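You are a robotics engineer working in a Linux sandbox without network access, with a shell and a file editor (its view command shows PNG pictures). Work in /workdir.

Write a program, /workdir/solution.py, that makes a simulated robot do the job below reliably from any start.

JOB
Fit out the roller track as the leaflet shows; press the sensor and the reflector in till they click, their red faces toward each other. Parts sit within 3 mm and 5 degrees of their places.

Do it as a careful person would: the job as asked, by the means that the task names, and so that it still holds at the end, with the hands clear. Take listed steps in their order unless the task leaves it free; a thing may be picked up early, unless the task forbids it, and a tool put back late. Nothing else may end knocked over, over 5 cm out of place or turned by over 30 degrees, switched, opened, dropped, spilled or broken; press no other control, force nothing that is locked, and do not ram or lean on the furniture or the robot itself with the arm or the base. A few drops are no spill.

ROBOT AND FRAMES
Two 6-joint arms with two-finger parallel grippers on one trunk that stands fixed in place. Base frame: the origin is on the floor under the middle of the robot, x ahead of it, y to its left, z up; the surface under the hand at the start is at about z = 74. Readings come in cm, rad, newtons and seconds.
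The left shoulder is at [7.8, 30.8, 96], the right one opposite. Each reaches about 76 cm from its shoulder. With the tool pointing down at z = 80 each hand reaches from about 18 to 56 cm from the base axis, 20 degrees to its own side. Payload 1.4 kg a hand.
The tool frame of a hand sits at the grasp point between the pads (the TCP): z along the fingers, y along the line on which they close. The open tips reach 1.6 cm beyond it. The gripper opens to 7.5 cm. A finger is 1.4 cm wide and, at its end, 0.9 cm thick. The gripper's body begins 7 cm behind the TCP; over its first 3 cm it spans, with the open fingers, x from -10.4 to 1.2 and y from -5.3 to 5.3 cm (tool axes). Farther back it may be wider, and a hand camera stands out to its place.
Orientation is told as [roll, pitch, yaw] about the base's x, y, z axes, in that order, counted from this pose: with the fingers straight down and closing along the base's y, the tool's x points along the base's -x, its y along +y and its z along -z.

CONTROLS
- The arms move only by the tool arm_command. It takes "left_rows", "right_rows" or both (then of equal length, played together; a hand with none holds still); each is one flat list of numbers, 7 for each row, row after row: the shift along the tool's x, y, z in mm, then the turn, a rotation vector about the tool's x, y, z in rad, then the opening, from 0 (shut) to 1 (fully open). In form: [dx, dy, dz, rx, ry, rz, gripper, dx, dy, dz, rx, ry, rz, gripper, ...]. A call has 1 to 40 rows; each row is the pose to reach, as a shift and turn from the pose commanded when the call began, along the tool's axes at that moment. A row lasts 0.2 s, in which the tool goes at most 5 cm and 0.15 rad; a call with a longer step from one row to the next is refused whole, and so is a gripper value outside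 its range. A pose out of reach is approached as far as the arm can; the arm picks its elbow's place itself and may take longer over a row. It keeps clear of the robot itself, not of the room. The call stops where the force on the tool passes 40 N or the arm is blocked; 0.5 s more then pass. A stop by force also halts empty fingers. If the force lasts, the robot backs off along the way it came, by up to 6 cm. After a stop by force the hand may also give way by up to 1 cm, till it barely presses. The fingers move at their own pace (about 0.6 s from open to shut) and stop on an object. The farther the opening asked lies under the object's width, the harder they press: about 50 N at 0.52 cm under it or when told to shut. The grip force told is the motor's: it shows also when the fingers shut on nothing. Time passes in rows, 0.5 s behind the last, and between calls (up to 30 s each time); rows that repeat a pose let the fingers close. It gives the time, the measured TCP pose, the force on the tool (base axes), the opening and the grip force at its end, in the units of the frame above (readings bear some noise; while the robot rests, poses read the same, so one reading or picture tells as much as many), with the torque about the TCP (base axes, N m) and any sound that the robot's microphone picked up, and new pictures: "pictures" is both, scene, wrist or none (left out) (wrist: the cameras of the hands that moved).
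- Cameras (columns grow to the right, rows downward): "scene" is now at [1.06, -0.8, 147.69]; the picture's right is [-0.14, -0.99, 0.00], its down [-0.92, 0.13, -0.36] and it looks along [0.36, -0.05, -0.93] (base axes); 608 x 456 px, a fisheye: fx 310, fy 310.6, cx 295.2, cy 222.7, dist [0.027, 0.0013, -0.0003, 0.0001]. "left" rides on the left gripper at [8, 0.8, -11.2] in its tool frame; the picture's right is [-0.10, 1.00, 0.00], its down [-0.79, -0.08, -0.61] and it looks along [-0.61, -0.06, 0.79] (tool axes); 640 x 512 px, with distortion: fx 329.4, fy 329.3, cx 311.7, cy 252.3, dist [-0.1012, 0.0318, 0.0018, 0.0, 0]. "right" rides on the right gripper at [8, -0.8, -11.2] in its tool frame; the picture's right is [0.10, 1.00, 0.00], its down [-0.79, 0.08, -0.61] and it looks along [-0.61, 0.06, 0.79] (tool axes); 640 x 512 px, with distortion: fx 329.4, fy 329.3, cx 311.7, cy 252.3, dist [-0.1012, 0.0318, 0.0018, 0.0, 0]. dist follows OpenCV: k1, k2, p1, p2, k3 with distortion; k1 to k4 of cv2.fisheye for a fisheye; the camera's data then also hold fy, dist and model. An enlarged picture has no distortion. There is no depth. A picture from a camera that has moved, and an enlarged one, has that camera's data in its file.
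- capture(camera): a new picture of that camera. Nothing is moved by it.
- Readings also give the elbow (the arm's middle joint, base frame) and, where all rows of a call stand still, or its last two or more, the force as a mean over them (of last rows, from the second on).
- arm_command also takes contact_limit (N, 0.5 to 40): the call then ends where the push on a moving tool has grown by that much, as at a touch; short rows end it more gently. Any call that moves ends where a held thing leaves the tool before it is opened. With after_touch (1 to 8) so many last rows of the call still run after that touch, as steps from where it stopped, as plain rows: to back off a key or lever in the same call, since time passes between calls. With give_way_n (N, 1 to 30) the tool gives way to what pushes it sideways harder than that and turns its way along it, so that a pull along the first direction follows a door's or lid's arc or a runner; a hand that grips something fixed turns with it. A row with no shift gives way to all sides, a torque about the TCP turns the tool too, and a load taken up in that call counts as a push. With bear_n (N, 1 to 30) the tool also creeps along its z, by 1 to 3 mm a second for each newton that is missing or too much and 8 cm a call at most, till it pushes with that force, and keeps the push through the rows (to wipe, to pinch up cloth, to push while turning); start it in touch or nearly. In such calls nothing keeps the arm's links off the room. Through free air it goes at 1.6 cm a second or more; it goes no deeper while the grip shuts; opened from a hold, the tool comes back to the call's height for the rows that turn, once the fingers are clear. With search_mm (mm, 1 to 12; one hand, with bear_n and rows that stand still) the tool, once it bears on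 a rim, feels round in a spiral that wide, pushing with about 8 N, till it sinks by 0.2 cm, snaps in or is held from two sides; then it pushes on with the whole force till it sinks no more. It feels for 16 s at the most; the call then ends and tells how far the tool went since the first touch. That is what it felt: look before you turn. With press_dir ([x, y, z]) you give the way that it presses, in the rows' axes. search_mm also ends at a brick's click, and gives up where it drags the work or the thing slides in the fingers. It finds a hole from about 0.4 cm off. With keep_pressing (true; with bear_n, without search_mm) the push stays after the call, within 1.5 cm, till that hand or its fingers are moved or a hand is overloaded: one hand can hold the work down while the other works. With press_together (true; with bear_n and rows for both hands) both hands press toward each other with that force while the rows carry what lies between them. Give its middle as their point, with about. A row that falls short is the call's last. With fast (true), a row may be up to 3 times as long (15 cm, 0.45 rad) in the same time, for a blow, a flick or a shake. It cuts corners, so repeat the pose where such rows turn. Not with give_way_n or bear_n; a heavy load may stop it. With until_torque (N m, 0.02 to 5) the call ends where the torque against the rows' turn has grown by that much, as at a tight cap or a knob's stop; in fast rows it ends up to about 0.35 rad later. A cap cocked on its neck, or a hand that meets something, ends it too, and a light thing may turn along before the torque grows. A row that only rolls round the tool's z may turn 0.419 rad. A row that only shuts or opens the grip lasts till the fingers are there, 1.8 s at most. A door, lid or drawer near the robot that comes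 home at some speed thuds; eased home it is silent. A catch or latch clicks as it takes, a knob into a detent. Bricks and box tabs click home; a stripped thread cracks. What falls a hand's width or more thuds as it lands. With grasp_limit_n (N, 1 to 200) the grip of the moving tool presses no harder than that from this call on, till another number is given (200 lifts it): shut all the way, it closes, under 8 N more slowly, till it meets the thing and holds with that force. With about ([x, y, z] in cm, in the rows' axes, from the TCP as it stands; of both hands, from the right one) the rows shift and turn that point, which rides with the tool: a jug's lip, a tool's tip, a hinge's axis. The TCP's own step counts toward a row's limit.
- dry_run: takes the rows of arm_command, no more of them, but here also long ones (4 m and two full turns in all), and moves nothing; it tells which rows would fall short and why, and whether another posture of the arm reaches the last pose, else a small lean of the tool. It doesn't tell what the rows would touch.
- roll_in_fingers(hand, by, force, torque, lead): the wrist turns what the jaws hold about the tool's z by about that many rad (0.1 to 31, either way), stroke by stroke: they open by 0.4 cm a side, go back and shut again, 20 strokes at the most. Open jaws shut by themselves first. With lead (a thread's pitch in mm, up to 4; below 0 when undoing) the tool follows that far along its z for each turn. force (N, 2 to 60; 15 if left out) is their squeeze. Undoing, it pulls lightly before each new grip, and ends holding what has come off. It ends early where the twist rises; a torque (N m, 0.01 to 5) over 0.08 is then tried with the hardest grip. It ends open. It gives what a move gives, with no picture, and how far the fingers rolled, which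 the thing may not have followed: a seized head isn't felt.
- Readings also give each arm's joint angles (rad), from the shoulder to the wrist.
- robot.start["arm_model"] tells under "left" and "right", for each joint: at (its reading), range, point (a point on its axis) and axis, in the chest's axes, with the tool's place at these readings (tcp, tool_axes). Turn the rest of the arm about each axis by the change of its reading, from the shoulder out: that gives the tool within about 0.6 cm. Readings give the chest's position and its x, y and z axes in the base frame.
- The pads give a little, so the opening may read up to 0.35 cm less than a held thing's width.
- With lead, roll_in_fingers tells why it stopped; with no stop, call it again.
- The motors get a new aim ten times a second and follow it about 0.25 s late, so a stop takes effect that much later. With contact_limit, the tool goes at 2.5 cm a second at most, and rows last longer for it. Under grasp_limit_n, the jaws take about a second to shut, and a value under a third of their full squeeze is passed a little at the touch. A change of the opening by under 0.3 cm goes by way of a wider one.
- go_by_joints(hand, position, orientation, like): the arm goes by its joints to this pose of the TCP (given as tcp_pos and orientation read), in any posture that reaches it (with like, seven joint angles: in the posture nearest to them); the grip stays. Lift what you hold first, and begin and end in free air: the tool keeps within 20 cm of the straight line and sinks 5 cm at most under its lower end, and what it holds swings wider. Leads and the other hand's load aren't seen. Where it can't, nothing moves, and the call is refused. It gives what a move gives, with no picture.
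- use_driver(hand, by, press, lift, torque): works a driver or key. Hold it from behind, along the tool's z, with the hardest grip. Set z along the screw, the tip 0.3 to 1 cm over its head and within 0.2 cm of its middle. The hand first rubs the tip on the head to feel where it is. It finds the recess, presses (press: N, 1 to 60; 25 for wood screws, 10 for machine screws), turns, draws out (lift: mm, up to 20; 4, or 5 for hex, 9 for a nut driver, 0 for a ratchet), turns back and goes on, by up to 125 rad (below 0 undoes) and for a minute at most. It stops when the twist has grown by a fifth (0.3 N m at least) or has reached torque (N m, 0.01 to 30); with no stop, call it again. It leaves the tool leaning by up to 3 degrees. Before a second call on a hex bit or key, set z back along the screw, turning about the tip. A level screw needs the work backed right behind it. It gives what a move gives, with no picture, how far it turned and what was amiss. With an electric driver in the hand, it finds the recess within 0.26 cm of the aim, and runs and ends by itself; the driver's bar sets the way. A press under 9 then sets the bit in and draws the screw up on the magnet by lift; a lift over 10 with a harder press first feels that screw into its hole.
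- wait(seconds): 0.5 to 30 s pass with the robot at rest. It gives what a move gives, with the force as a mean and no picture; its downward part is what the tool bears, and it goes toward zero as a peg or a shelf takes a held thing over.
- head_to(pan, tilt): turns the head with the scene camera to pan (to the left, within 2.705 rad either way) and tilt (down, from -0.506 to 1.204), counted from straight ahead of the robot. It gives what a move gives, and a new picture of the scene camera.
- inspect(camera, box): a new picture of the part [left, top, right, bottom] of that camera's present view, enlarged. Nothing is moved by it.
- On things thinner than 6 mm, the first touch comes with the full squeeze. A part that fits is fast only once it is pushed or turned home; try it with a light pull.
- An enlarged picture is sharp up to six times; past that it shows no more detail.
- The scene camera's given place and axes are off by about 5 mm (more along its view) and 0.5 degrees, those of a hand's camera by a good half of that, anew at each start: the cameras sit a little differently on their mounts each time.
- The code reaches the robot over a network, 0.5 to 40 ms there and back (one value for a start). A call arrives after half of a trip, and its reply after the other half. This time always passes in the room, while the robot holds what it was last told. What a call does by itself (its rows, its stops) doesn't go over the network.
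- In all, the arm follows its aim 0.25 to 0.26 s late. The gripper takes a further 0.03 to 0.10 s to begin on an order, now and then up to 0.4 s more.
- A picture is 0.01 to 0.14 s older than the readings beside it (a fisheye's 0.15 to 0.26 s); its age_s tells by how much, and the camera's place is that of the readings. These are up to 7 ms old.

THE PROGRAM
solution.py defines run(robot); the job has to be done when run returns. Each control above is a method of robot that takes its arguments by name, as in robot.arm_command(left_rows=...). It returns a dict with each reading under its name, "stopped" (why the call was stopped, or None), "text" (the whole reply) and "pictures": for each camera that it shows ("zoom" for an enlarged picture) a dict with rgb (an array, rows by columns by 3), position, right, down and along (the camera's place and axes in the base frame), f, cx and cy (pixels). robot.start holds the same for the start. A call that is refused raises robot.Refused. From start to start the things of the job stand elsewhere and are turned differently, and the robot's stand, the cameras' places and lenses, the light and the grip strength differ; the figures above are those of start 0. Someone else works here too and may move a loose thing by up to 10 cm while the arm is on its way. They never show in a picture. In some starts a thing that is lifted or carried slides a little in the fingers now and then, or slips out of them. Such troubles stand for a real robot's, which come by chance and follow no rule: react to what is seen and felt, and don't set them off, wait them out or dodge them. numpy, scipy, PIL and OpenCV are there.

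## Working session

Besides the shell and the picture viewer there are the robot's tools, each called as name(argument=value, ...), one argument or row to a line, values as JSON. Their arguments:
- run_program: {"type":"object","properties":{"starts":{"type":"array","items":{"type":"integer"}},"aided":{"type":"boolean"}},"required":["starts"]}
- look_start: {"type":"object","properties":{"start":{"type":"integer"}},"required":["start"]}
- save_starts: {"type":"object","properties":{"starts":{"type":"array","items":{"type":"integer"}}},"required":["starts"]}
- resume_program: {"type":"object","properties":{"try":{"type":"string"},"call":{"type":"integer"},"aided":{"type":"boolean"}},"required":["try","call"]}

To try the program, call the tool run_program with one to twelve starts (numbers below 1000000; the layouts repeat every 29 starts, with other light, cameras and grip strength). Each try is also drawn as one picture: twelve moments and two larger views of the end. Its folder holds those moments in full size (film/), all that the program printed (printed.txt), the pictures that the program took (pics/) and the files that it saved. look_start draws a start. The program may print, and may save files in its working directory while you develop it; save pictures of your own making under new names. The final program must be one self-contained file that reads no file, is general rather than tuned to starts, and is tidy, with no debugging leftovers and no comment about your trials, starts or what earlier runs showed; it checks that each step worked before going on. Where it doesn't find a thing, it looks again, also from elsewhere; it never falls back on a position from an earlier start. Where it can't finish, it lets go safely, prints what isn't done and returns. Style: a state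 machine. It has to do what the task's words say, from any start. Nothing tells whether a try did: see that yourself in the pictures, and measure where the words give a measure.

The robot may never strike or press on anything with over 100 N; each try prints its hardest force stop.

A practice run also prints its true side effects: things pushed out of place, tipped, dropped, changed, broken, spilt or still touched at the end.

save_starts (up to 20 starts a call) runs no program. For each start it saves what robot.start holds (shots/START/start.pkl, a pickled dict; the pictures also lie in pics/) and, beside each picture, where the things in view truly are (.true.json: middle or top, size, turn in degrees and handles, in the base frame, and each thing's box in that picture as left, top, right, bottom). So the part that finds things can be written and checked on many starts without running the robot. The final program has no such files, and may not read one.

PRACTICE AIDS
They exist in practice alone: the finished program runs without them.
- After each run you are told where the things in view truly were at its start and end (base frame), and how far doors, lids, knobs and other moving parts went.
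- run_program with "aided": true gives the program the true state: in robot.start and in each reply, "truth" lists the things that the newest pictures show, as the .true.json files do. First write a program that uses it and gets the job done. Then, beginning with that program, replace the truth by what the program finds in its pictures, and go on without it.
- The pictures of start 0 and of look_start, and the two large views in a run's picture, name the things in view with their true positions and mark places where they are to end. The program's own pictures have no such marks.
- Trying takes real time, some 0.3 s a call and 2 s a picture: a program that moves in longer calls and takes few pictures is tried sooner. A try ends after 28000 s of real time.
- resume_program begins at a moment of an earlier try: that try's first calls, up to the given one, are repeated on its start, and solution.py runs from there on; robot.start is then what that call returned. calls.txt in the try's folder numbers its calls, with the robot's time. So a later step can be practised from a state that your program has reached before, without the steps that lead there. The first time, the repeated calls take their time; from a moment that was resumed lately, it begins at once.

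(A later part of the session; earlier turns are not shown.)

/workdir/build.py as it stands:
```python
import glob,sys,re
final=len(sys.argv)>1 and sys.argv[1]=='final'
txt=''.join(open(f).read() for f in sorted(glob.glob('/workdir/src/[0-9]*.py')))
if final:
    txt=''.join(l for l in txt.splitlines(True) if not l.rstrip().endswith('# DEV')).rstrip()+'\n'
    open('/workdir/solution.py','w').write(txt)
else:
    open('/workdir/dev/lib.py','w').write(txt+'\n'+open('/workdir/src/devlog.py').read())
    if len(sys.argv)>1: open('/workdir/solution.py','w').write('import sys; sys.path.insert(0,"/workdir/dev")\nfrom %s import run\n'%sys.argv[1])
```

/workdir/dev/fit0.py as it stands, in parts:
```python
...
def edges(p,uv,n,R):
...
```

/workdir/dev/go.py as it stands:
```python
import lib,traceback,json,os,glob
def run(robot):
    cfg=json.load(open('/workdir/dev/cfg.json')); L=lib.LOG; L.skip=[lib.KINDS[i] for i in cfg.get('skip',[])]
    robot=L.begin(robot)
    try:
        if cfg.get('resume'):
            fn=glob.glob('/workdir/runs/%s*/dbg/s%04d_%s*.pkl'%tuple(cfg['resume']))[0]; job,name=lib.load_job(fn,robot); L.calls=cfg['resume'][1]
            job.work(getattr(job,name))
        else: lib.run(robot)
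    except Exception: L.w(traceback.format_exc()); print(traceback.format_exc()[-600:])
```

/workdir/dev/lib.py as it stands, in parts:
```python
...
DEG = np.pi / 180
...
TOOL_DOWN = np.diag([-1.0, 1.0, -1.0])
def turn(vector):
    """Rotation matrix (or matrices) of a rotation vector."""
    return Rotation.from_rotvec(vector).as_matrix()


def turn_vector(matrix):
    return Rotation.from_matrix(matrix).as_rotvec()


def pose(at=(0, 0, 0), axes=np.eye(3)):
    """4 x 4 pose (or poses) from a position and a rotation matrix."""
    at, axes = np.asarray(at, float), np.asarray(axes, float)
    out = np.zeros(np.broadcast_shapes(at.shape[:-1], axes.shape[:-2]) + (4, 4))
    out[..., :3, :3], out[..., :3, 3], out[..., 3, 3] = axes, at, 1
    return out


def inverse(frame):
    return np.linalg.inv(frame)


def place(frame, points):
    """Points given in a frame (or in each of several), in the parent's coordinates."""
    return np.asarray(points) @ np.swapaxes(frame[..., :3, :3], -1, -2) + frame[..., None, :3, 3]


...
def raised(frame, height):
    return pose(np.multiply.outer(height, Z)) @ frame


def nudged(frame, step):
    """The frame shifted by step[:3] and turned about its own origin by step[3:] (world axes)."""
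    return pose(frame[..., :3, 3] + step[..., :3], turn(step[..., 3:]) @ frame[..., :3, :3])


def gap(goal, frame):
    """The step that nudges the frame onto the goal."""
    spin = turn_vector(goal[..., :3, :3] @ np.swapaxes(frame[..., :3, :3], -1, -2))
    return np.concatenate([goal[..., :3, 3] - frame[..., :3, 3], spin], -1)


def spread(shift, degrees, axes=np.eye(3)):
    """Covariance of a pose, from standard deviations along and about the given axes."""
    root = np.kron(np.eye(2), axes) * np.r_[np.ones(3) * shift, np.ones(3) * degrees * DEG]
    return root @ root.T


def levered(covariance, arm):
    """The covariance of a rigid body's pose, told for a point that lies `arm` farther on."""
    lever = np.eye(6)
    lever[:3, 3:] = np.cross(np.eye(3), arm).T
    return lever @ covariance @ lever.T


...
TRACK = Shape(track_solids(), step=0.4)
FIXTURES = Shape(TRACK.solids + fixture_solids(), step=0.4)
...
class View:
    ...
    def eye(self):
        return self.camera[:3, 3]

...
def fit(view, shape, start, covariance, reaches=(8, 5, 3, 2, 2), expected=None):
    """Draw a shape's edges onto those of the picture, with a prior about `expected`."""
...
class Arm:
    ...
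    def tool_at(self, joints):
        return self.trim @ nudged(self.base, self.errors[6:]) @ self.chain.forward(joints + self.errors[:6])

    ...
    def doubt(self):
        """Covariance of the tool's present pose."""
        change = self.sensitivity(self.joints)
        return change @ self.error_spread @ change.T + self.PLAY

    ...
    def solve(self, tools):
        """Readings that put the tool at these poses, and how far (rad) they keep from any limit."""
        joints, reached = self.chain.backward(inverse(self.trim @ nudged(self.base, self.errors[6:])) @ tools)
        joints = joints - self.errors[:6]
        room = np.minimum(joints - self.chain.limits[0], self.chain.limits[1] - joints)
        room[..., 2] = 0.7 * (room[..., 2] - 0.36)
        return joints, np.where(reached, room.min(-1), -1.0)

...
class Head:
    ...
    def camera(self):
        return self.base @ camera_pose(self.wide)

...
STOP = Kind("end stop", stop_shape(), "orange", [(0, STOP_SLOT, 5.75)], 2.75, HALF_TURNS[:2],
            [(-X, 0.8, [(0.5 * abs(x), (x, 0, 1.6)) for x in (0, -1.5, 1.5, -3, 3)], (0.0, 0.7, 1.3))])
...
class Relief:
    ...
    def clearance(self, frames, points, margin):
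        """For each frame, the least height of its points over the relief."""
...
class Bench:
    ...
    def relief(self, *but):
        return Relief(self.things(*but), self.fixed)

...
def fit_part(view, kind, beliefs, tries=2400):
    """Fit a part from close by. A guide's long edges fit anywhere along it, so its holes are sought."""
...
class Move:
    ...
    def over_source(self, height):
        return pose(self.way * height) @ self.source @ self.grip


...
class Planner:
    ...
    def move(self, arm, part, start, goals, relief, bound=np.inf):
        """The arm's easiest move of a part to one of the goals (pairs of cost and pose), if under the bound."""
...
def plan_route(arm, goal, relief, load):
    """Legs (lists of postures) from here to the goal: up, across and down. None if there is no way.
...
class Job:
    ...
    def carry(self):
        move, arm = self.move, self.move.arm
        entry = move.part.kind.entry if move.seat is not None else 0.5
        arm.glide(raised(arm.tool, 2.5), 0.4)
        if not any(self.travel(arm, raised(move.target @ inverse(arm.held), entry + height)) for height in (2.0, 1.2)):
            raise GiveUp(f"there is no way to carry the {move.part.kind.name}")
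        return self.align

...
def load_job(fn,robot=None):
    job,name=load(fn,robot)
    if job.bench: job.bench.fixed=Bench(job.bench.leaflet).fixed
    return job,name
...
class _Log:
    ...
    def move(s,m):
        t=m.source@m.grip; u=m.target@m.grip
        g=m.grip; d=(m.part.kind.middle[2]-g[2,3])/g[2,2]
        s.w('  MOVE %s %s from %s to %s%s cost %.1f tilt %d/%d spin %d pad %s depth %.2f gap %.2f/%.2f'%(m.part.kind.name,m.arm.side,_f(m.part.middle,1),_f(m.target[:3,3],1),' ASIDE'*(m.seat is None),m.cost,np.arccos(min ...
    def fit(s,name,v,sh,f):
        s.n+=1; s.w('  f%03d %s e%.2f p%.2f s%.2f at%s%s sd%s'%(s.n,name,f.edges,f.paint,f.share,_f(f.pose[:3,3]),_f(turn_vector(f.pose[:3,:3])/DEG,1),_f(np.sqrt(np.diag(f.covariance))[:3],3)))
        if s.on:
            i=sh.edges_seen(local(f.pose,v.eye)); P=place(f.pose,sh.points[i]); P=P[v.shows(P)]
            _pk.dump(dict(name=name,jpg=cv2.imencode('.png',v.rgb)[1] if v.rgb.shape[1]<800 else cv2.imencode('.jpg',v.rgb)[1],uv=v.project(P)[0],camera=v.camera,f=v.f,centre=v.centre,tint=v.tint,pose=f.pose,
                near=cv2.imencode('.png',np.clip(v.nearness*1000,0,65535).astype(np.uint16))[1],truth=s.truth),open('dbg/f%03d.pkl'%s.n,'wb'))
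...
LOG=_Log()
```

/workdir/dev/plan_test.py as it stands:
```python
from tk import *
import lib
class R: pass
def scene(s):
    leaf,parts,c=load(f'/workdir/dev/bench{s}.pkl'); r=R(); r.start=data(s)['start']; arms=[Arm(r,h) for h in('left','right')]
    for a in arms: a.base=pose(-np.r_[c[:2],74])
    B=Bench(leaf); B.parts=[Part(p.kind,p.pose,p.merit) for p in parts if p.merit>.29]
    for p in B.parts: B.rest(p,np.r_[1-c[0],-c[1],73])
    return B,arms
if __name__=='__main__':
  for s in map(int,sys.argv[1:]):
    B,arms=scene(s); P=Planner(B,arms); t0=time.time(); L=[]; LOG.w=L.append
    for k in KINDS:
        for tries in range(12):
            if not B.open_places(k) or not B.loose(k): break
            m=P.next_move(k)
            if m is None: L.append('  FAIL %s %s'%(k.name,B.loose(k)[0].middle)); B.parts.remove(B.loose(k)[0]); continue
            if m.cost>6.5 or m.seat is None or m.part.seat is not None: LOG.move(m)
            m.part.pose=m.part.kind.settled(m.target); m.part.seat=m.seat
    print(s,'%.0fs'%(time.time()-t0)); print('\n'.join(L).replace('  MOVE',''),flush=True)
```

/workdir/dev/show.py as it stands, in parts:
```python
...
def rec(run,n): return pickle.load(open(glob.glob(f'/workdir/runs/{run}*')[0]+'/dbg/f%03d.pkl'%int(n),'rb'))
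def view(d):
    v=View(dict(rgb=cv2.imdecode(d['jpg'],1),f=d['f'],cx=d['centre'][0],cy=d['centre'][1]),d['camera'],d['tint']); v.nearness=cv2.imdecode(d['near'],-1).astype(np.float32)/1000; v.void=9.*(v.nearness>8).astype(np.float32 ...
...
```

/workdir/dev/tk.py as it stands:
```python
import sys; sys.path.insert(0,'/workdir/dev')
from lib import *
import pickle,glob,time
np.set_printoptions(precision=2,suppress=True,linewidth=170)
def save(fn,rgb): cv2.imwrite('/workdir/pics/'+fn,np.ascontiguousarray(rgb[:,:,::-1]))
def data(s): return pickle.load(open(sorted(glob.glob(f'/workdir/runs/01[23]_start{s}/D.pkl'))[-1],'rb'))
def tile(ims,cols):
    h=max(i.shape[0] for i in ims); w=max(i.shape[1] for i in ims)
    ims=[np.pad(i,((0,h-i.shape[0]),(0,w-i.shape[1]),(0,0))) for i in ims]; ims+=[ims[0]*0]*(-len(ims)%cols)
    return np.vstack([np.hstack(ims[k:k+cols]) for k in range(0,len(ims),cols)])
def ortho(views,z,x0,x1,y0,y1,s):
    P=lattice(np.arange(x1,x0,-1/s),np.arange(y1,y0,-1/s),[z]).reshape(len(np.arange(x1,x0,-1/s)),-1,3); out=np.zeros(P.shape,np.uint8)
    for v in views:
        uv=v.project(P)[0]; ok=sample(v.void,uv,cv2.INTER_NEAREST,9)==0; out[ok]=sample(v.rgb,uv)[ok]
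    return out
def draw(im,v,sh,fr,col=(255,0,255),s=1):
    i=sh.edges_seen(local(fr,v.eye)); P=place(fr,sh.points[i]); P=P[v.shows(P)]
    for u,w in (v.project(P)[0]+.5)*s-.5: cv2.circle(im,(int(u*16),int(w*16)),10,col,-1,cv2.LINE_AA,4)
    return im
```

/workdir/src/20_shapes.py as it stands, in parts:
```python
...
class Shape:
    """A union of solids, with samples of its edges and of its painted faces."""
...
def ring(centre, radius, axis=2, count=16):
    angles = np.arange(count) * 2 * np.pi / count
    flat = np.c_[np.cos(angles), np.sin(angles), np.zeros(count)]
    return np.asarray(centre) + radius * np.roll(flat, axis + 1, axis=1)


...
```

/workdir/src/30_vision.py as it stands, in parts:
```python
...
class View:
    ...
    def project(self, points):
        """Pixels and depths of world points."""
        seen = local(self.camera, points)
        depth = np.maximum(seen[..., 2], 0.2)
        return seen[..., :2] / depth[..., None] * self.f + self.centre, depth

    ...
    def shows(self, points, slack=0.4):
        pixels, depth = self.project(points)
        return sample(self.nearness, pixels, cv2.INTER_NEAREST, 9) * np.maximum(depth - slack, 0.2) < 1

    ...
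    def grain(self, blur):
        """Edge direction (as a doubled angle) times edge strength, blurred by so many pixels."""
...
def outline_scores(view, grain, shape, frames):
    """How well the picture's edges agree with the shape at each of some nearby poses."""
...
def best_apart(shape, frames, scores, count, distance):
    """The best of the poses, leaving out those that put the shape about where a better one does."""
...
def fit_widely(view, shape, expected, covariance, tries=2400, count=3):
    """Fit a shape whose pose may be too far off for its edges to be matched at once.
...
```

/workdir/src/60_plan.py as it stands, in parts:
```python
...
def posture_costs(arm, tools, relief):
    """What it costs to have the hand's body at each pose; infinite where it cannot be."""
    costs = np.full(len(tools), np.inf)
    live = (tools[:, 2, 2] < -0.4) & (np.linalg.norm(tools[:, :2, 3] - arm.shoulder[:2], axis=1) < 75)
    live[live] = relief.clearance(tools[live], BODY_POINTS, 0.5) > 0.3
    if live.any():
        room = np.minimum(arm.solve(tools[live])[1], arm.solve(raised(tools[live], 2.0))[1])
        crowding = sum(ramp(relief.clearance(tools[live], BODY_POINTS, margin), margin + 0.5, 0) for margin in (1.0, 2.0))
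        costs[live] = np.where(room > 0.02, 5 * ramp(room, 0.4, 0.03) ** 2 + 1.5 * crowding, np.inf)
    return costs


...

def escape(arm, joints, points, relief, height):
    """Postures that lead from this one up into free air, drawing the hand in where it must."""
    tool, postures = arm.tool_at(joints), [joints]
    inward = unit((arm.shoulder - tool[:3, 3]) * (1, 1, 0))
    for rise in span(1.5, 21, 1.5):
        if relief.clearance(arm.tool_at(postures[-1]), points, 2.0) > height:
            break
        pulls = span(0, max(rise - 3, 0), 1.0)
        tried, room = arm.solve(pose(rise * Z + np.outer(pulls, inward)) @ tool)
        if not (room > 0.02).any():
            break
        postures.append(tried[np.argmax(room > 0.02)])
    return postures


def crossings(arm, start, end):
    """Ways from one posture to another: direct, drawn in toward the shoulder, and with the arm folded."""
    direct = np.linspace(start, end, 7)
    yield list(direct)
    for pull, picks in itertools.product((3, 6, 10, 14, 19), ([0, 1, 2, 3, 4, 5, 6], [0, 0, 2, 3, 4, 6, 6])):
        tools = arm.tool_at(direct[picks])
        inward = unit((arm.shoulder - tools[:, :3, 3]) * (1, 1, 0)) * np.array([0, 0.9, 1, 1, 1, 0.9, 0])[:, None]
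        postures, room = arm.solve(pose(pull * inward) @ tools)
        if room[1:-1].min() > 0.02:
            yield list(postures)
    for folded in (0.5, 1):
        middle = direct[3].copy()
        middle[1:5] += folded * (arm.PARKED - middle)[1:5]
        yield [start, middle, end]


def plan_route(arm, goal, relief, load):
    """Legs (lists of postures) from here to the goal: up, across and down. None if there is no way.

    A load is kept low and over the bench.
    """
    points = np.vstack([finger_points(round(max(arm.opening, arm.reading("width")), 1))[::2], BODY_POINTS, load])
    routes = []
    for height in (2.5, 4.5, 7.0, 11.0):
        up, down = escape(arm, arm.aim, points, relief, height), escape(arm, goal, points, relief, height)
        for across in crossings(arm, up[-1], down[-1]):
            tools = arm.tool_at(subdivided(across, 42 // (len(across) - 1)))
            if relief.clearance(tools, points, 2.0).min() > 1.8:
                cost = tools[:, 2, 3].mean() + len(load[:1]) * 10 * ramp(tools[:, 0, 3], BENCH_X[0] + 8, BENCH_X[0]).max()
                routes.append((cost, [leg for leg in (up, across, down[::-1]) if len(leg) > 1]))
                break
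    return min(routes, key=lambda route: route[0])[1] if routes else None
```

```bash
cd /workdir && cat > dev/t.py <<'E'
from show import *
import lib
run='020_start4'
job=load_job(sorted(glob.glob('/workdir/runs/%s/dbg/s*_finish.pkl'%run))[0])[0]; arm=job.arms[1]
def case(n,true=None):
    d=rec(run,n); v=view(d); tool=v.camera@inverse(arm.mount); return v,tool,inverse(tool)@d['pose']
v,tool,h=case(189); H=inverse(tool)@fit(v,STOP.shape,nudged(tool@h,np.array([-.57,0,-.06,0,8.35*DEG,0])),spread(.1,1)).pose
cases=[case(n) for n in (173,175,218,220)]+[case(n)[:2]+(H,) for n in (187,189)]
for c in cases: print(c[2][:3,3],turn_vector(c[2][:3,:3]@TOOL_DOWN)/DEG)
W=STOP.shape.weights.copy()
def trial(label):
    rng=np.random.default_rng(1); out=[]
    for v,tool,h in cases:
        ok=0
        for k in range(8):
            e=tool@nudged(np.eye(4),np.array([rng.normal()*.35,0,rng.normal()*.35,0,rng.normal()*6*DEG,0]))@h
            doubts = [spread([0.25, 0.06, 0.2], [1, 2.5, 1], tool[:3, :3]), spread([0.7, 0.1, 0.5], [2, 11, 2], tool[:3, :3])]
            f=fit_part(v,STOP,[(e,levered(x,e[:3,3]-tool[:3,3])) for x in doubts],3600)
            ok+=abs((place(f.pose,STOP.body)-place(tool@h,STOP.body))[STOP.body[:,2]<0,0]).max()<.2
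        out.append((int(ok),round(float(f.merit),2)))
    print(label,out,flush=True)
if __name__=='__main__':
  for g in (0,3,6):
    STOP.shape.weights=W*(1+g*np.abs(STOP.shape.directions[:,1])); trial(g)
E
python dev/t.py
```

```text
[ 0.12 -0.01  1.62] [0.03 7.14 0.49]
[ 0.11 -0.    1.64] [0.04 7.11 0.54]
[0.8  0.03 1.36] [ 0.42 30.62  0.  ]
[0.81 0.01 1.28] [-0.02 31.47  0.67]
[-0.13  0.2   1.57] [-4.12  0.45  0.57]
[-0.13  0.2   1.57] [-4.12  0.45  0.57]
0 [(7, 0.48), (6, 0.47), (6, 0.52), (8, 0.5), (3, 0.35), (7, 0.49)]
3 [(7, 0.54), (6, 0.57), (8, 0.57), (8, 0.55), (4, 0.36), (4, 0.47)]
6 [(8, 0.55), (5, 0.6), (8, 0.58), (7, 0.5), (5, 0.38), (6, 0.49)]
```

```bash
cd /workdir && python - <<'E'
s=open('dev/t.py').read()
s=s.replace("cases=[case(n)","H=pose((H[0,3],0,H[2,3]),turn(np.array([0,.45,.5])*DEG)@TOOL_DOWN); f=fit(v,STOP.shape,tool@H,spread([.2,.02,.2],[.3,3,.3],tool[:3,:3])); print(f.edges,f.paint,f.merit); H=inverse(tool)@f.pose\ncases=[case(n)")
open('dev/t.py','w').write(s)
E
python dev/t.py
```

```text
0.6544219647386421 0.8147911878036095 0.476304949176127
[ 0.12 -0.01  1.62] [0.03 7.14 0.49]
[ 0.11 -0.    1.64] [0.04 7.11 0.54]
[0.8  0.03 1.36] [ 0.42 30.62  0.  ]
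[0.81 0.01 1.28] [-0.02 31.47  0.67]
[-0.14 -0.01  1.61] [-0.03  0.49  0.5 ]
[-0.14 -0.01  1.61] [-0.03  0.49  0.5 ]
0 [(7, 0.48), (6, 0.47), (6, 0.52), (8, 0.5), (5, 0.39), (7, 0.49)]
3 [(7, 0.54), (6, 0.57), (8, 0.57), (8, 0.55), (7, 0.45), (7, 0.54)]
6 [(8, 0.55), (5, 0.6), (8, 0.58), (7, 0.5), (5, 0.47), (7, 0.56)]
```

```bash
cd /workdir && cat > dev/t2.py <<'E'
from t import *
STOP.shape.weights=W*(1+3*np.abs(STOP.shape.directions[:,1]))
rng=np.random.default_rng(1)
for v,tool,h in cases:
    g=fit(v,STOP.shape,tool@h,spread([.2,.02,.2],[.3,3,.3],tool[:3,:3]),(3,2,2)); print('true e%.2f p%.2f m%.2f'%(g.edges,g.paint,g.merit))
    for k in range(12):
        p=np.array([rng.normal()*.35,0,rng.normal()*.35,0,rng.normal()*6*DEG,0]); e=tool@nudged(np.eye(4),p)@h
        doubts = [spread([0.25, 0.06, 0.2], [1, 2.5, 1], tool[:3, :3]), spread([0.7, 0.1, 0.5], [2, 11, 2], tool[:3, :3])]
        fs=[fit_widely(v,STOP.shape,e,levered(x,e[:3,3]-tool[:3,3]),3600) for x in doubts]
        er=[abs((place(f.pose,STOP.body)-place(tool@h,STOP.body))[STOP.body[:,2]<0,0]).max() for f in fs]
        if er[int(fs[1].merit*.9>fs[0].merit)]>.2: print('  ',p[[0,2,4]]*[1,1,57],*['| err %.2f e%.2f p%.2f m%.2f %s'%(x,f.edges,f.paint,f.merit,gap(f.pose,tool@h)[[0,2,4]]*[1,1,57]) for x,f in zip(er,fs)])
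E
python dev/t2.py | tail -n +8
```

```text
true e0.72 p0.88 m0.57
   [-0.46  0.32  2.66] | err 0.32 e0.65 p0.87 m0.51 [ 0.22 -0.09 -1.85] | err 0.01 e0.70 p0.84 m0.53 [-0.05  0.11 -0.9 ]
   [-0.95 -0.66 -1.04] | err 0.23 e0.63 p0.83 m0.47 [ 0.05  0.44 -3.21] | err 0.25 e0.59 p0.79 m0.43 [ 0.04  0.42 -3.77]
true e0.71 p0.90 m0.58
   [-0.29  0.26 -2.99] | err 0.29 e0.62 p0.90 m0.49 [ 0.22 -0.19 -1.29] | err 0.24 e0.63 p0.90 m0.50 [ 0.18 -0.16 -1.08]
   [ 0.31 -0.38  5.46] | err 0.45 e0.70 p0.76 m0.49 [-0.35  0.29  1.65] | err 0.21 e0.64 p0.84 m0.49 [ 0.06  0.33 -2.66]
   [ 0.02  0.1  -5.86] | err 0.29 e0.65 p0.83 m0.49 [ 0.09  0.28 -3.56] | err 0.18 e0.59 p0.85 m0.46 [ 0.03  0.24 -2.7 ]
   [-0.39  0.07 -2.79] | err 0.34 e0.65 p0.84 m0.50 [ 0.16  0.25 -3.26] | err 0.35 e0.56 p0.88 m0.45 [ 0.2   0.1  -2.74]
   [ 0.08  0.27 -9.84] | err 0.48 e0.57 p0.83 m0.44 [ 0.22  0.16 -4.49] | err 0.40 e0.63 p0.86 m0.50 [ 0.2   0.22 -3.49]
true e0.76 p0.82 m0.57
true e0.68 p0.93 m0.58
true e0.70 p0.72 m0.46
   [ 0.15  0.1  -6.92] | err 0.23 e0.62 p0.70 m0.39 [ 0.12 -0.13 -1.83] | err 2.11 e0.66 p0.67 m0.39 [  1.14  -0.15 -15.15]
   [ 0.29 -0.21 -6.3 ] | err 0.22 e0.62 p0.68 m0.38 [ 0.01  0.59 -3.76] | err 2.22 e0.66 p0.71 m0.41 [  1.27  -0.57 -14.73]
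   [-0.32 -0.14  9.71] | err 0.25 e0.59 p0.76 m0.41 [0.1  0.24 6.12] | err 0.92 e0.58 p0.65 m0.34 [ 0.42  0.48 -8.55]
   [ -0.41   0.06 -12.76] | err 1.64 e0.54 p0.66 m0.31 [  0.86   0.09 -12.5 ] | err 2.10 e0.64 p0.68 m0.39 [  1.13  -0.15 -15.07]
   [-0.58  0.29 -3.43] | err 0.39 e0.59 p0.72 m0.38 [ 0.25 -0.25 -2.5 ] | err 1.00 e0.56 p0.68 m0.35 [ 0.47  0.44 -8.98]
   [-0.41  0.22  7.86] | err 0.83 e0.63 p0.68 m0.38 [-0.46 -0.21  6.23] | err 0.93 e0.59 p0.65 m0.35 [ 0.43  0.48 -8.57]
true e0.71 p0.82 m0.54
   [-0.27  0.03 -9.28] | err 0.80 e0.51 p0.75 m0.35 [ 0.43 -0.05 -6.33] | err 1.04 e0.49 p0.82 m0.36 [  0.29  -0.16 -14.03]
   [ 0.71 -0.37  2.23] | err 0.43 e0.63 p0.82 m0.47 [-0.29  0.38  2.14] | err 0.14 e0.59 p0.79 m0.42 [ 0.03  0.47 -1.84]
```

```bash
cd /workdir && cat > dev/t2.py <<'E'
from t import *
STOP.shape.weights=W*(1+3*np.abs(STOP.shape.directions[:,1]))
def make(reaches,cnt,own,floor,keep=20,shrink=.3):
  def fw(view, shape, expected, covariance, tries=2400, count=3):
    count=cnt
    steps = np.random.default_rng(0).multivariate_normal(np.zeros(6), 1.3 * covariance, tries)
    marks = shape.points[::len(shape.points) // 60 + 1]
    marks = marks[view.shows(place(expected, marks), slack=np.inf)]
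    moved = view.project(place(nudged(expected, steps[:60]), marks))[0] - view.project(place(expected, marks))[0]
    blur, starts = np.clip(np.median(np.linalg.norm(moved, axis=-1)) / 3.5, 2.0, 8.0), [expected]
    while blur > floor:
        frames = np.vstack([nudged(start, piece) for start, piece in zip(starts, np.array_split(steps, len(starts)))])
        frames[tries // 2] = expected
        scores = outline_scores(view, view.grain(blur), shape, frames)
        starts = best_apart(shape, frames, scores, keep if 0.55 * blur > floor else count, 0.1 * blur)
        blur, steps = 0.55 * blur, shrink * steps
    fs=[fit(view, shape, expected, covariance, (6, 4, 3, 2, 2))]
    for s in starts:
        if own: s=fit(view,shape,s,covariance,reaches[:-2]).pose
        fs.append(fit(view, shape, s, covariance, reaches[-2:] if own else reaches, expected))
    return max(fs, key=lambda found: found.merit)
  return fw
for a in [((6,4,3,2,2),3,0,1.6),((3,2,2),3,0,1.6),((4,3,2,2),3,1,1.6),((3,2,2),6,0,1.6),((3,2,2),3,0,1.0),((3,2,2),6,0,1.0),((3,2,2),6,0,1.0,20,.45),((3,2,2),5,0,1.0,40,.4)]:
    lib.fit_widely=make(*a); t=time.time(); trial(a); print('   %.1fs'%((time.time()-t)/48))
E
python dev/t2.py | tail -n +8
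```

```text
((6, 4, 3, 2, 2), 3, 0, 1.6) [(7, 0.54), (6, 0.57), (8, 0.57), (8, 0.55), (7, 0.45), (7, 0.54)]
   0.3s
((3, 2, 2), 3, 0, 1.6) [(7, 0.55), (6, 0.57), (8, 0.56), (8, 0.55), (7, 0.45), (8, 0.54)]
   0.2s
((4, 3, 2, 2), 3, 1, 1.6) [(7, 0.54), (6, 0.57), (8, 0.55), (8, 0.55), (5, 0.45), (8, 0.54)]
   0.2s
((3, 2, 2), 6, 0, 1.6) [(8, 0.55), (6, 0.57), (8, 0.58), (8, 0.57), (7, 0.45), (8, 0.54)]
   0.3s
((3, 2, 2), 3, 0, 1.0) [(8, 0.57), (5, 0.57), (8, 0.57), (8, 0.55), (7, 0.47), (8, 0.54)]
   0.3s
((3, 2, 2), 6, 0, 1.0) [(8, 0.57), (6, 0.58), (8, 0.58), (8, 0.57), (7, 0.47), (8, 0.54)]
   0.4s
((3, 2, 2), 6, 0, 1.0, 20, 0.45) [(8, 0.57), (8, 0.57), (8, 0.57), (8, 0.57), (7, 0.45), (8, 0.54)]
   0.3s
((3, 2, 2), 5, 0, 1.0, 40, 0.4) [(8, 0.57), (8, 0.57), (8, 0.57), (7, 0.53), (7, 0.46), (6, 0.54)]
   0.3s
```

```bash
cd /workdir && cat > dev/ed.py <<'E'
def sub(fn,a,b,n=1):
    fn={'geo':'10_geometry','shapes':'20_shapes','vision':'30_vision','arm':'40_arm','head':'45_head','bench':'50_bench','plan':'60_plan','job':'70_job'}.get(fn,fn); fn='/workdir/src/%s.py'%fn
    s=open(fn).read(); assert s.count(a)>=1,(fn,a); assert n!=1 or s.count(a)==1,(fn,a,s.count(a)); open(fn,'w').write(s.replace(a,b))
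E
cat > dev/e.py <<'E'
from ed import sub
sub('shapes','''    """A union of solids, with samples of its edges and of its painted faces."""

    def __init__(self, solids, step=0.3):''','''    """A union of solids, with samples of its edges and of its painted faces.

    Edges along the axes in `emphasis` count for more, where they are short but needed.
    """

    def __init__(self, solids, step=0.3, emphasis=(0, 0, 0)):''')
sub('shapes','self.weights, self.creases = edges[:, 12], edges[:, 13] > 0','self.weights, self.creases = edges[:, 12] * (1 + np.abs(self.directions) @ emphasis), edges[:, 13] > 0')
sub('shapes','return Shape([body] + holes, step=0.3)','return Shape([body] + holes, emphasis=X)')
sub('shapes','(3.05, 3.05)), paint="orange")])','(3.05, 3.05)), paint="orange")], emphasis=3 * Y)')
sub('shapes','4.6, (-9.0, -6.8))','4.6, (-9.0, -6.45))')
sub('vision','tries=2400, count=3):','tries=2400, count=6):')
sub('vision','''    while blur > 1.6:''','''    while blur > 1:''')
sub('vision','20 if 0.55 * blur > 1.6 else count','20 if 0.55 * blur > 1 else count')
sub('vision','''0.55 * blur, 0.3 * steps
    return max((fit(view, shape, start, covariance, (6, 4, 3, 2, 2), expected) for start in [expected] + starts), key=lambda found: found.merit)''','''0.55 * blur, 0.45 * steps
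    fits = [fit(view, shape, start, covariance, (3, 2, 2), expected) for start in starts]
    return max(fits + [fit(view, shape, expected, covariance)], key=lambda found: found.merit)''')
sub('vision','reaches=(8, 5, 3, 2, 2)','reaches=(6, 4, 3, 2, 2)')
sub('head','fit(view, TRACK, start, doubt)','fit(view, TRACK, start, doubt, (8, 5, 3, 2, 2))')
sub('job','''                arm.held, part.seat = inverse(arm.tool) @ move.source, None
''','''                planned = inverse(move.grip)
                arm.held = nudged(planned, gap(inverse(arm.tool) @ move.source, planned) * ALONG_PADS)
                part.seat = None
''')
sub('job','''SURE = 0.29
''','''SURE = 0.29
ALONG_PADS = np.array([1, 0, 1, 0, 1, 0])
''')
E
python dev/e.py && python build.py && cat > dev/t.py <<'E'
from show import *
# robustness of first calibration fits from perturbed starts
rng=np.random.default_rng(0)
for run,n in (('020_start4',5),('020_start4',10),('020_start6',5),('020_start6',10),('020_start4',157),('020_start4',170)):
    d=rec(run,n); v=view(d); job=load_job(sorted(glob.glob('/workdir/runs/%s/dbg/s*_calibrate.pkl'%run))[0])[0]; arm=job.arms[n>5]
    tool=v.camera@inverse(arm.mount); arm.joints=arm.solve(tool)[0]; doubt=levered(1.5*arm.doubt(),-arm.tool[:3,3]); res=[]; t=time.time()
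    if n>100: doubt=levered(1.5*(arm.PLAY+spread(.15,.3)),-arm.tool[:3,3])
    for k in range(6):
        e=nudged(d['pose'],rng.multivariate_normal(np.zeros(6),doubt/1.5)); f=fit_widely(v,FIXTURES,e,doubt,*((4000,5) if n<100 else (600,2))); res.append('%.2f/%.2f'%(f.edges,np.linalg.norm(gap(f.pose,d['pose'])[:3])))
    print(run,n,res,'%.1fs'%((time.time()-t)/6))
E
python dev/t.py
```

```text
020_start4 5 ['0.71/0.00', '0.71/0.00', '0.71/0.00', '0.71/0.00', '0.71/0.00', '0.71/0.00'] 2.1s
020_start4 10 ['0.73/0.02', '0.62/0.23', '0.73/0.00', '0.73/0.01', '0.73/0.02', '0.73/0.00'] 1.9s
020_start6 5 ['0.57/0.02', '0.61/0.01', '0.61/0.00', '0.61/0.00', '0.61/0.00', '0.61/0.00'] 1.7s
020_start6 10 ['0.75/0.00', '0.75/0.00', '0.75/0.00', '0.75/0.00', '0.75/0.00', '0.75/0.00'] 1.4s
020_start4 157 ['0.67/0.05', '0.67/0.05', '0.64/0.07', '0.67/0.01', '0.67/0.09', '0.67/0.02'] 0.3s
020_start4 170 ['0.69/0.11', '0.35/0.34', '0.70/0.07', '0.71/0.48', '0.67/0.22', '0.69/0.67'] 0.3s
```

```bash
cd /workdir && cat > dev/e.py <<'E'
from ed import sub
sub('vision','''    return max(fits + [fit(view, shape, expected, covariance)], key=lambda found: found.merit)''','''    best = max(fits, key=lambda found: found.merit)
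    fits = [best] + [fit(view, shape, start, covariance, expected=expected) for start in (expected, best.pose)]
    return max(fits, key=lambda found: found.merit)''')
E
python dev/e.py && python build.py && python - <<'E'
s=open('/workdir/dev/plan_test.py').read()
s=s.replace("            m.part.pose=m.part.kind.settled","""            routes(B,arms,m,L)
            m.part.pose=m.part.kind.settled""")
s=s.replace("if __name__","""def go(B,arm,tool,part,L,what):
    j,room=arm.solve(tool)
    if room<=0: return False
    load_=place(arm.held,part.kind.cloud[::3]) if part else np.zeros((0,3))
    legs=plan_route(arm,j,B.relief(*[part]*(part is not None)),load_)
    if legs is not None: arm.aim=arm.joints=j
    return legs is not None
def routes(B,arms,m,L):
    arm=m.arm
    for o in arms:
        if o is not arm and abs(o.aim-o.PARKED).max()>.2:
            if plan_route(o,o.PARKED,B.relief(),np.zeros((0,3))) is None: L.append('  NO PARK')
            o.aim=o.joints=o.PARKED
    arm.held=None; arm.opening=m.width+2*m.gap; arm.reply=dict(arm.reply); arm.reply[arm.side+'_width']=arm.opening
    if not any(go(B,arm,m.over_source(h),None,L,'a') for h in (7,5,3.5)): L.append('  NO APPROACH'); LOG.move(m)
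    arm.held=inverse(m.grip); arm.opening=0; arm.reply[arm.side+'_width']=m.width; arm.aim=arm.joints=arm.solve(raised(m.over_source(0),2.0))[0]
    e=m.part.kind.entry if m.seat is not None else .5
    if not any(go(B,arm,raised(m.target@m.grip,e+h),m.part,L,'c') for h in (2,1.2)): L.append('  NO CARRY'); LOG.move(m)
    arm.held=None; arm.opening=m.width+2*m.release_gap; arm.aim=arm.joints=arm.solve(raised(m.target@m.grip,5.))[0]
if __name__""")
s=s.replace("t0=time.time(); L=[]","t0=time.time(); [setattr(a,'aim',a.PARKED) for a in arms]; L=[]")
open('/workdir/dev/plan_test.py','w').write(s)
E
(python dev/plan_test.py 0 1 2 3 4 5 6 > /tmp/a.txt 2>&1 &  python dev/plan_test.py 7 8 9 10 11 12 13 14 > /tmp/b.txt 2>&1; wait); cat /tmp/a.txt /tmp/b.txt | grep -A1 -E "^[0-9]|NO |FAIL|Error" | cut -c1-150
```

```text
Still running in the background as job /tmp/bash_jobs.1000/b215e2520bcb (pid 4648).
```

```bash
sleep 20; cat /tmp/a.txt /tmp/b.txt | cut -c1-150; top -bn1 | head -12
```

```text
0 114s
 steel roller left from [1.6 7.1 1.9] to [-4.2 36.1 1.7] ASIDE cost 16.3 tilt 10/7 spin 6 pad [2.5 0.0] depth 1.25 gap 0.50/1.30
1 122s
 steel roller left from [0.4 -1.5 2.1] to [-4.2 29.1 1.7] ASIDE cost 13.1 tilt 20/22 spin 0 pad [-0.8 0.0] depth 1.55 gap 0.80/1.30
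 reflector right from [-1.0 -14.7 3.7] to [-2.3 -20.6 1.0] ASIDE cost 5.8 tilt 8/7 spin 0 pad [0.0 -0.1] depth 0.89 gap 1.30/1.30
 steel roller left from [25.0 36.3 1.1] to [0.0 9.3 4.5] cost 8.4 tilt 44/45 spin 0 pad [0.0 0.0] depth 1.40 gap 1.30/0.50
2 144s
 steel roller left from [1.1 9.6 2.0] to [-5.2 31.1 1.7] ASIDE cost 15.5 tilt 11/7 spin 6 pad [0.0 0.0] depth 1.10 gap 0.25/1.30
 brake roller right from [0.0 5.3 4.5] to [0.0 -6.7 4.5] cost 18.5 tilt 22/22 spin 0 pad [0.0 0.0] depth 0.80 gap 1.30/1.30
 brake roller left from [17.0 29.5 1.1] to [0.0 5.3 4.5] cost 15.9 tilt 29/22 spin 19 pad [0.0 0.0] depth 1.75 gap 0.25/1.30
 steel roller left from [-7.4 46.2 1.2] to [0.0 1.3 4.5] cost 6.6 tilt 29/29 spin -6 pad [0.0 0.0] depth 1.40 gap 1.30/0.50
 steel roller left from [-4.4 21.6 1.2] to [0.0 -2.7 4.5] cost 7.1 tilt 36/37 spin 0 pad [0.0 0.0] depth 1.75 gap 1.30/0.50
  FAIL steel roller [8.18 4.08 1.93]
3 117s
 steel roller left from [0.2 4.1 2.0] to [16.3 47.0 1.1] ASIDE cost 10.6 tilt 23/22 spin 0 pad [0.0 0.0] depth 1.25 gap 0.80/1.30
 brake roller right from [-5.8 20.6 1.1] to [0.0 -6.7 4.5] cost 6.5 tilt 30/29 spin -6 pad [-0.8 0.0] depth 1.75 gap 0.80/1.30
 brake roller left from [13.8 17.2 1.1] to [0.0 5.3 4.5] cost 14.4 tilt 15/7 spin -13 pad [-2.5 0.0] depth 1.55 gap 0.25/1.30
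4 85s
 steel roller left from [-6.0 17.7 2.1] to [-7.1 47.0 1.1] ASIDE cost 11.3 tilt 7/0 spin -6 pad [3.3 0.0] depth 0.80 gap 0.80/1.30
7 90s
 steel roller right from [0.0 -2.7 4.5] to [0.0 -10.7 4.5] cost 45.5 tilt 7/7 spin 0 pad [0.0 0.0] depth 0.95 gap 0.50/0.50
 steel roller left from [25.4 28.4 1.1] to [0.0 -2.7 4.5] cost 39.2 tilt 26/0 spin 25 pad [-3.3 0.0] depth 1.55 gap 0.12/0.50
  NO CARRY
 steel roller left from [25.4 28.4 1.1] to [0.0 -2.7 4.5] cost 39.2 tilt 26/0 spin 25 pad [-3.3 0.0] depth 1.55 gap 0.12/0.50
 sensor left from [-10.2 -12.0 2.7] to [-7.4 -10.7 6.2] cost 10.2 tilt 15/15 spin 0 pad [0.0 -0.9] depth 2.10 gap 1.30/1.30
  NO CARRY
 sensor left from [-10.2 -12.0 2.7] to [-7.4 -10.7 6.2] cost 10.2 tilt 15/15 spin 0 pad [0.0 -0.9] depth 2.10 gap 1.30/1.30
8 105s
 brake roller left from [-1.6 -0.6 1.9] to [0.0 5.3 4.5] cost 10.8 tilt 30/29 spin -6 pad [-0.8 0.0] depth 1.40 gap 0.25/1.30
 steel roller left from [2.5 20.5 1.2] to [0.0 -2.7 4.5] cost 6.6 tilt 29/29 spin -6 pad [-0.0 0.0] depth 1.55 gap 0.80/0.50
9 41s
 sensor left from [2.7 -15.1 3.5] to [-8.1 -21.6 1.0] ASIDE cost 13.5 tilt 29/29 spin 0 pad [0.0 0.1] depth 2.37 gap 0.50/1.30
 steel roller left from [22.7 24.1 1.1] to [0.0 9.3 4.5] cost 13.1 tilt 19/15 spin -13 pad [-1.6 0.0] depth 1.55 gap 0.80/0.50
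10 136s
 brake roller left from [10.5 4.3 1.1] to [8.5 36.1 1.7] ASIDE cost 20.1 tilt 15/15 spin 0 pad [0.8 0.0] depth 1.75 gap 1.30/1.30
  NO APPROACH
 brake roller left from [10.5 4.3 1.1] to [8.5 36.1 1.7] ASIDE cost 20.1 tilt 15/15 spin 0 pad [0.8 0.0] depth 1.75 gap 1.30/1.30
  NO CARRY
 brake roller left from [10.5 4.3 1.1] to [8.5 36.1 1.7] ASIDE cost 20.1 tilt 15/15 spin 0 pad [0.8 0.0] depth 1.75 gap 1.30/1.30
 steel roller left from [18.4 44.1 1.1] to [0.0 9.3 4.5] cost 10.8 tilt 14/0 spin -13 pad [-0.8 0.0] depth 1.40 gap 0.80/0.50
 steel roller left from [22.4 31.4 1.2] to [0.0 -10.7 4.5] cost 22.5 tilt 30/22 spin 19 pad [-2.5 0.0] depth 1.75 gap 0.25/0.50
  NO CARRY
 steel roller left from [22.4 31.4 1.2] to [0.0 -10.7 4.5] cost 22.5 tilt 30/22 spin 19 pad [-2.5 0.0] depth 1.75 gap 0.25/0.50
11 96s
 steel roller left from [-2.2 2.7 2.1] to [8.5 36.1 1.7] ASIDE cost 17.4 tilt 26/22 spin -6 pad [-3.3 0.0] depth 1.40 gap 0.50/1.30
 steel roller left from [21.7 24.8 1.1] to [0.0 -10.7 4.5] cost 17.6 tilt 32/29 spin -13 pad [-1.6 0.0] depth 1.55 gap 0.25/0.50
12 26s
 sensor right from [21.1 -38.5 2.7] to [8.5 -30.6 1.0] ASIDE cost 5.8 tilt 31/30 spin 0 pad [-0.2 0.0] depth 1.01 gap 1.30/1.30
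13 47s
 steel roller left from [-0.0 11.9 2.1] to [4.6 47.0 1.1] ASIDE cost 12.0 tilt 20/22 spin 0 pad [0.0 0.0] depth 1.40 gap 0.50/1.30
14 39s
 steel roller left from [1.7 15.2 1.9] to [21.1 43.0 1.1] ASIDE cost 10.1 tilt 7/7 spin 0 pad [2.5 0.0] depth 0.95 gap 1.30/1.30
top - 14:29:44 up  4:14,  0 users,  load average: 4.75, 4.77, 3.03
Tasks: 77 total, 2 running, 75 sleep, 0 d-sleep, 0 stopped, 0 zombie
%Cpu(s): 78.6 us,  2.4 sy,  0.0 ni,  0.0 id,  0.0 wa,  0.0 hi,  0.0 si, 19.0 st 
MiB Mem :   3987.2 total,   3239.2 free,    506.3 used,    463.8 buff/cache     
MiB Swap:      0.0 total,      0.0 free,      0.0 used.   3481.0 avail Mem 

  PID USER      PR  NI    VIRT    RES    SHR S  %CPU  %MEM     TIME+ COMMAND
 4655 agent     20   0  667768 214548  49908 R 190.4   5.3  10:06.73 python3.13
    1 root      10 -10   62288  11748   9276 S   0.0   0.3   0:38.56 process_a+
    2 root      20   0       0      0      0 S   0.0   0.0   0:00.01 kthreadd
    3 root      20   0       0      0      0 S   0.0   0.0   0:00.00 pool_work+
    4 root       0 -20       0      0      0 I   0.0   0.0   0:00.00 kworker/R+
```

```bash
cd /workdir && pkill -f plan_test; sed -i '1s/^/import os; os.environ["OMP_NUM_THREADS"]=os.environ["OPENBLAS_NUM_THREADS"]="1"\n/' dev/tk.py && sed -i 's/^from lib import \*/from lib import *\ncv2.setNumThreads(1)/' dev/tk.py && cat > dev/e.py <<'E'
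from ed import sub
s=open('/workdir/src/60_plan.py').read()
a=s.index('def escape('); b=s.index('def crossings(')
sub('plan',s[a:b],'''def escape(arm, joints, points, relief):
    """Postures that lead from this one up into free air, and their clearances.

    After the first bit, the way bends aside from what is tall and from the edge of the arm's reach.
    """
    steps = np.vstack([[1.5 * Z]] + [ring(rise * Z, radius, count=8) for rise in (1.5, 0) for radius in (0.8, 1.8)])
    postures, clearances = [joints], [relief.clearance(arm.tool_at(joints), points, 2.0)]
    while clearances[-1] < 11 and len(postures) < 16:
        tools = pose(steps) @ arm.tool_at(postures[-1])
        tried, room = arm.solve(tools)
        touch, near, wide = (np.minimum(relief.clearance(tools, points, margin), 11) for margin in (0.3, 1.0, 2.0))
        merit = touch + near + wide - np.linalg.norm(steps[:, :2], axis=1) * (1.5 + 3 * (touch[0] < 2))
        merit[(room < 0.02) | (touch < min(touch[0], 0.3))] = -np.inf
        if np.isinf(merit.max()):
            break
        postures.append(tried[merit.argmax()])
        clearances.append(wide[merit.argmax()])
    return postures, np.array(clearances)


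''')
sub('plan','''    routes = []
    for height in (2.5, 4.5, 7.0, 11.0):
        up, down = escape(arm, arm.aim, points, relief, height), escape(arm, goal, points, relief, height)
''','''    routes, escapes = [], [escape(arm, joints, points, relief) for joints in (arm.aim, goal)]
    for height in (2.5, 4.5, 7.0, 10.5):
        up, down = (postures[:1 + np.argmax(np.minimum(clearances, height))] for postures, clearances in escapes)
''')
sub('plan','arm.solve(raised(tools[live], 2.0))[1]','arm.solve(raised(tools[live], 3.0))[1]')
sub('job','for height in (2.0, 1.2)):','for height in (2.0, 1.2, 0.5)):')
E
python dev/e.py && sed -i 's/for h in (2,1.2))/for h in (2,1.2,.5))/' dev/plan_test.py && python build.py && (python dev/plan_test.py 7  > /tmp/a.txt 2>&1 &  python dev/plan_test.py 10 > /tmp/b.txt 2>&1; wait); cat /tmp/a.txt /tmp/b.txt | cut -c1-150
```

```text
7 24s
 steel roller right from [0.0 1.3 4.5] to [0.0 -10.7 4.5] cost 41.4 tilt 7/7 spin 0 pad [0.0 0.0] depth 0.95 gap 0.50/0.50
 steel roller left from [25.4 28.4 1.1] to [0.0 1.3 4.5] cost 34.9 tilt 26/0 spin 25 pad [-2.5 0.0] depth 1.55 gap 0.12/0.50
 sensor right from [-10.2 -12.0 2.7] to [-7.4 -10.7 6.2] cost 10.8 tilt 37/37 spin 0 pad [0.0 0.3] depth 2.96 gap 1.30/1.30
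10 40s
 brake roller left from [10.5 4.3 1.1] to [8.5 36.1 1.7] ASIDE cost 20.8 tilt 15/15 spin 0 pad [0.8 0.0] depth 1.75 gap 1.30/1.30
 steel roller left from [18.4 44.1 1.1] to [0.0 9.3 4.5] cost 11.0 tilt 14/0 spin -13 pad [-0.8 0.0] depth 1.40 gap 0.80/0.50
 steel roller right from [0.0 -2.7 4.5] to [0.0 -10.7 4.5] cost 22.9 tilt 7/7 spin 0 pad [0.0 0.0] depth 0.95 gap 0.50/0.50
 steel roller left from [22.4 31.4 1.2] to [0.0 -2.7 4.5] cost 16.6 tilt 25/15 spin 19 pad [0.0 0.0] depth 1.75 gap 0.50/0.50
```

```bash
cd /workdir && sed -i 's/^    robot=L.begin(robot)/    robot=L.begin(robot); lib.cv2.setNumThreads(1); L.w("env "+str({k:v for k,v in os.environ.items() if "THREAD" in k}))/' dev/go.py && python build.py go && cat > dev/lg.sh <<'E'
#!/bin/bash
# lg.sh RUNDIRPREFIX : short summary of logs
for d in /workdir/runs/$1*; do echo "### $(basename $d) $(grep '^==' $d/log.txt | tail -1)"; awk '
/MOVE/{m=$0; sub(/^ +MOVE /,"",m); shown=0; k=0; split(m,a," cost "); split(a[2],b," "); if (b[1]>8 || m~/ASIDE/) {print m; shown=1}}
/SETBACK|PRECAUTION|GIVE UP|left the tool|stopped|thud|Error|Traceback|File "/{ if(!shown){print m; shown=1} s=$0; sub(/<lib.*/,"",s); print "     L" NR ":" substr(s,1,170)}
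' $d/log.txt; done
E
chmod +x dev/lg.sh
```

```text
(no output)
```

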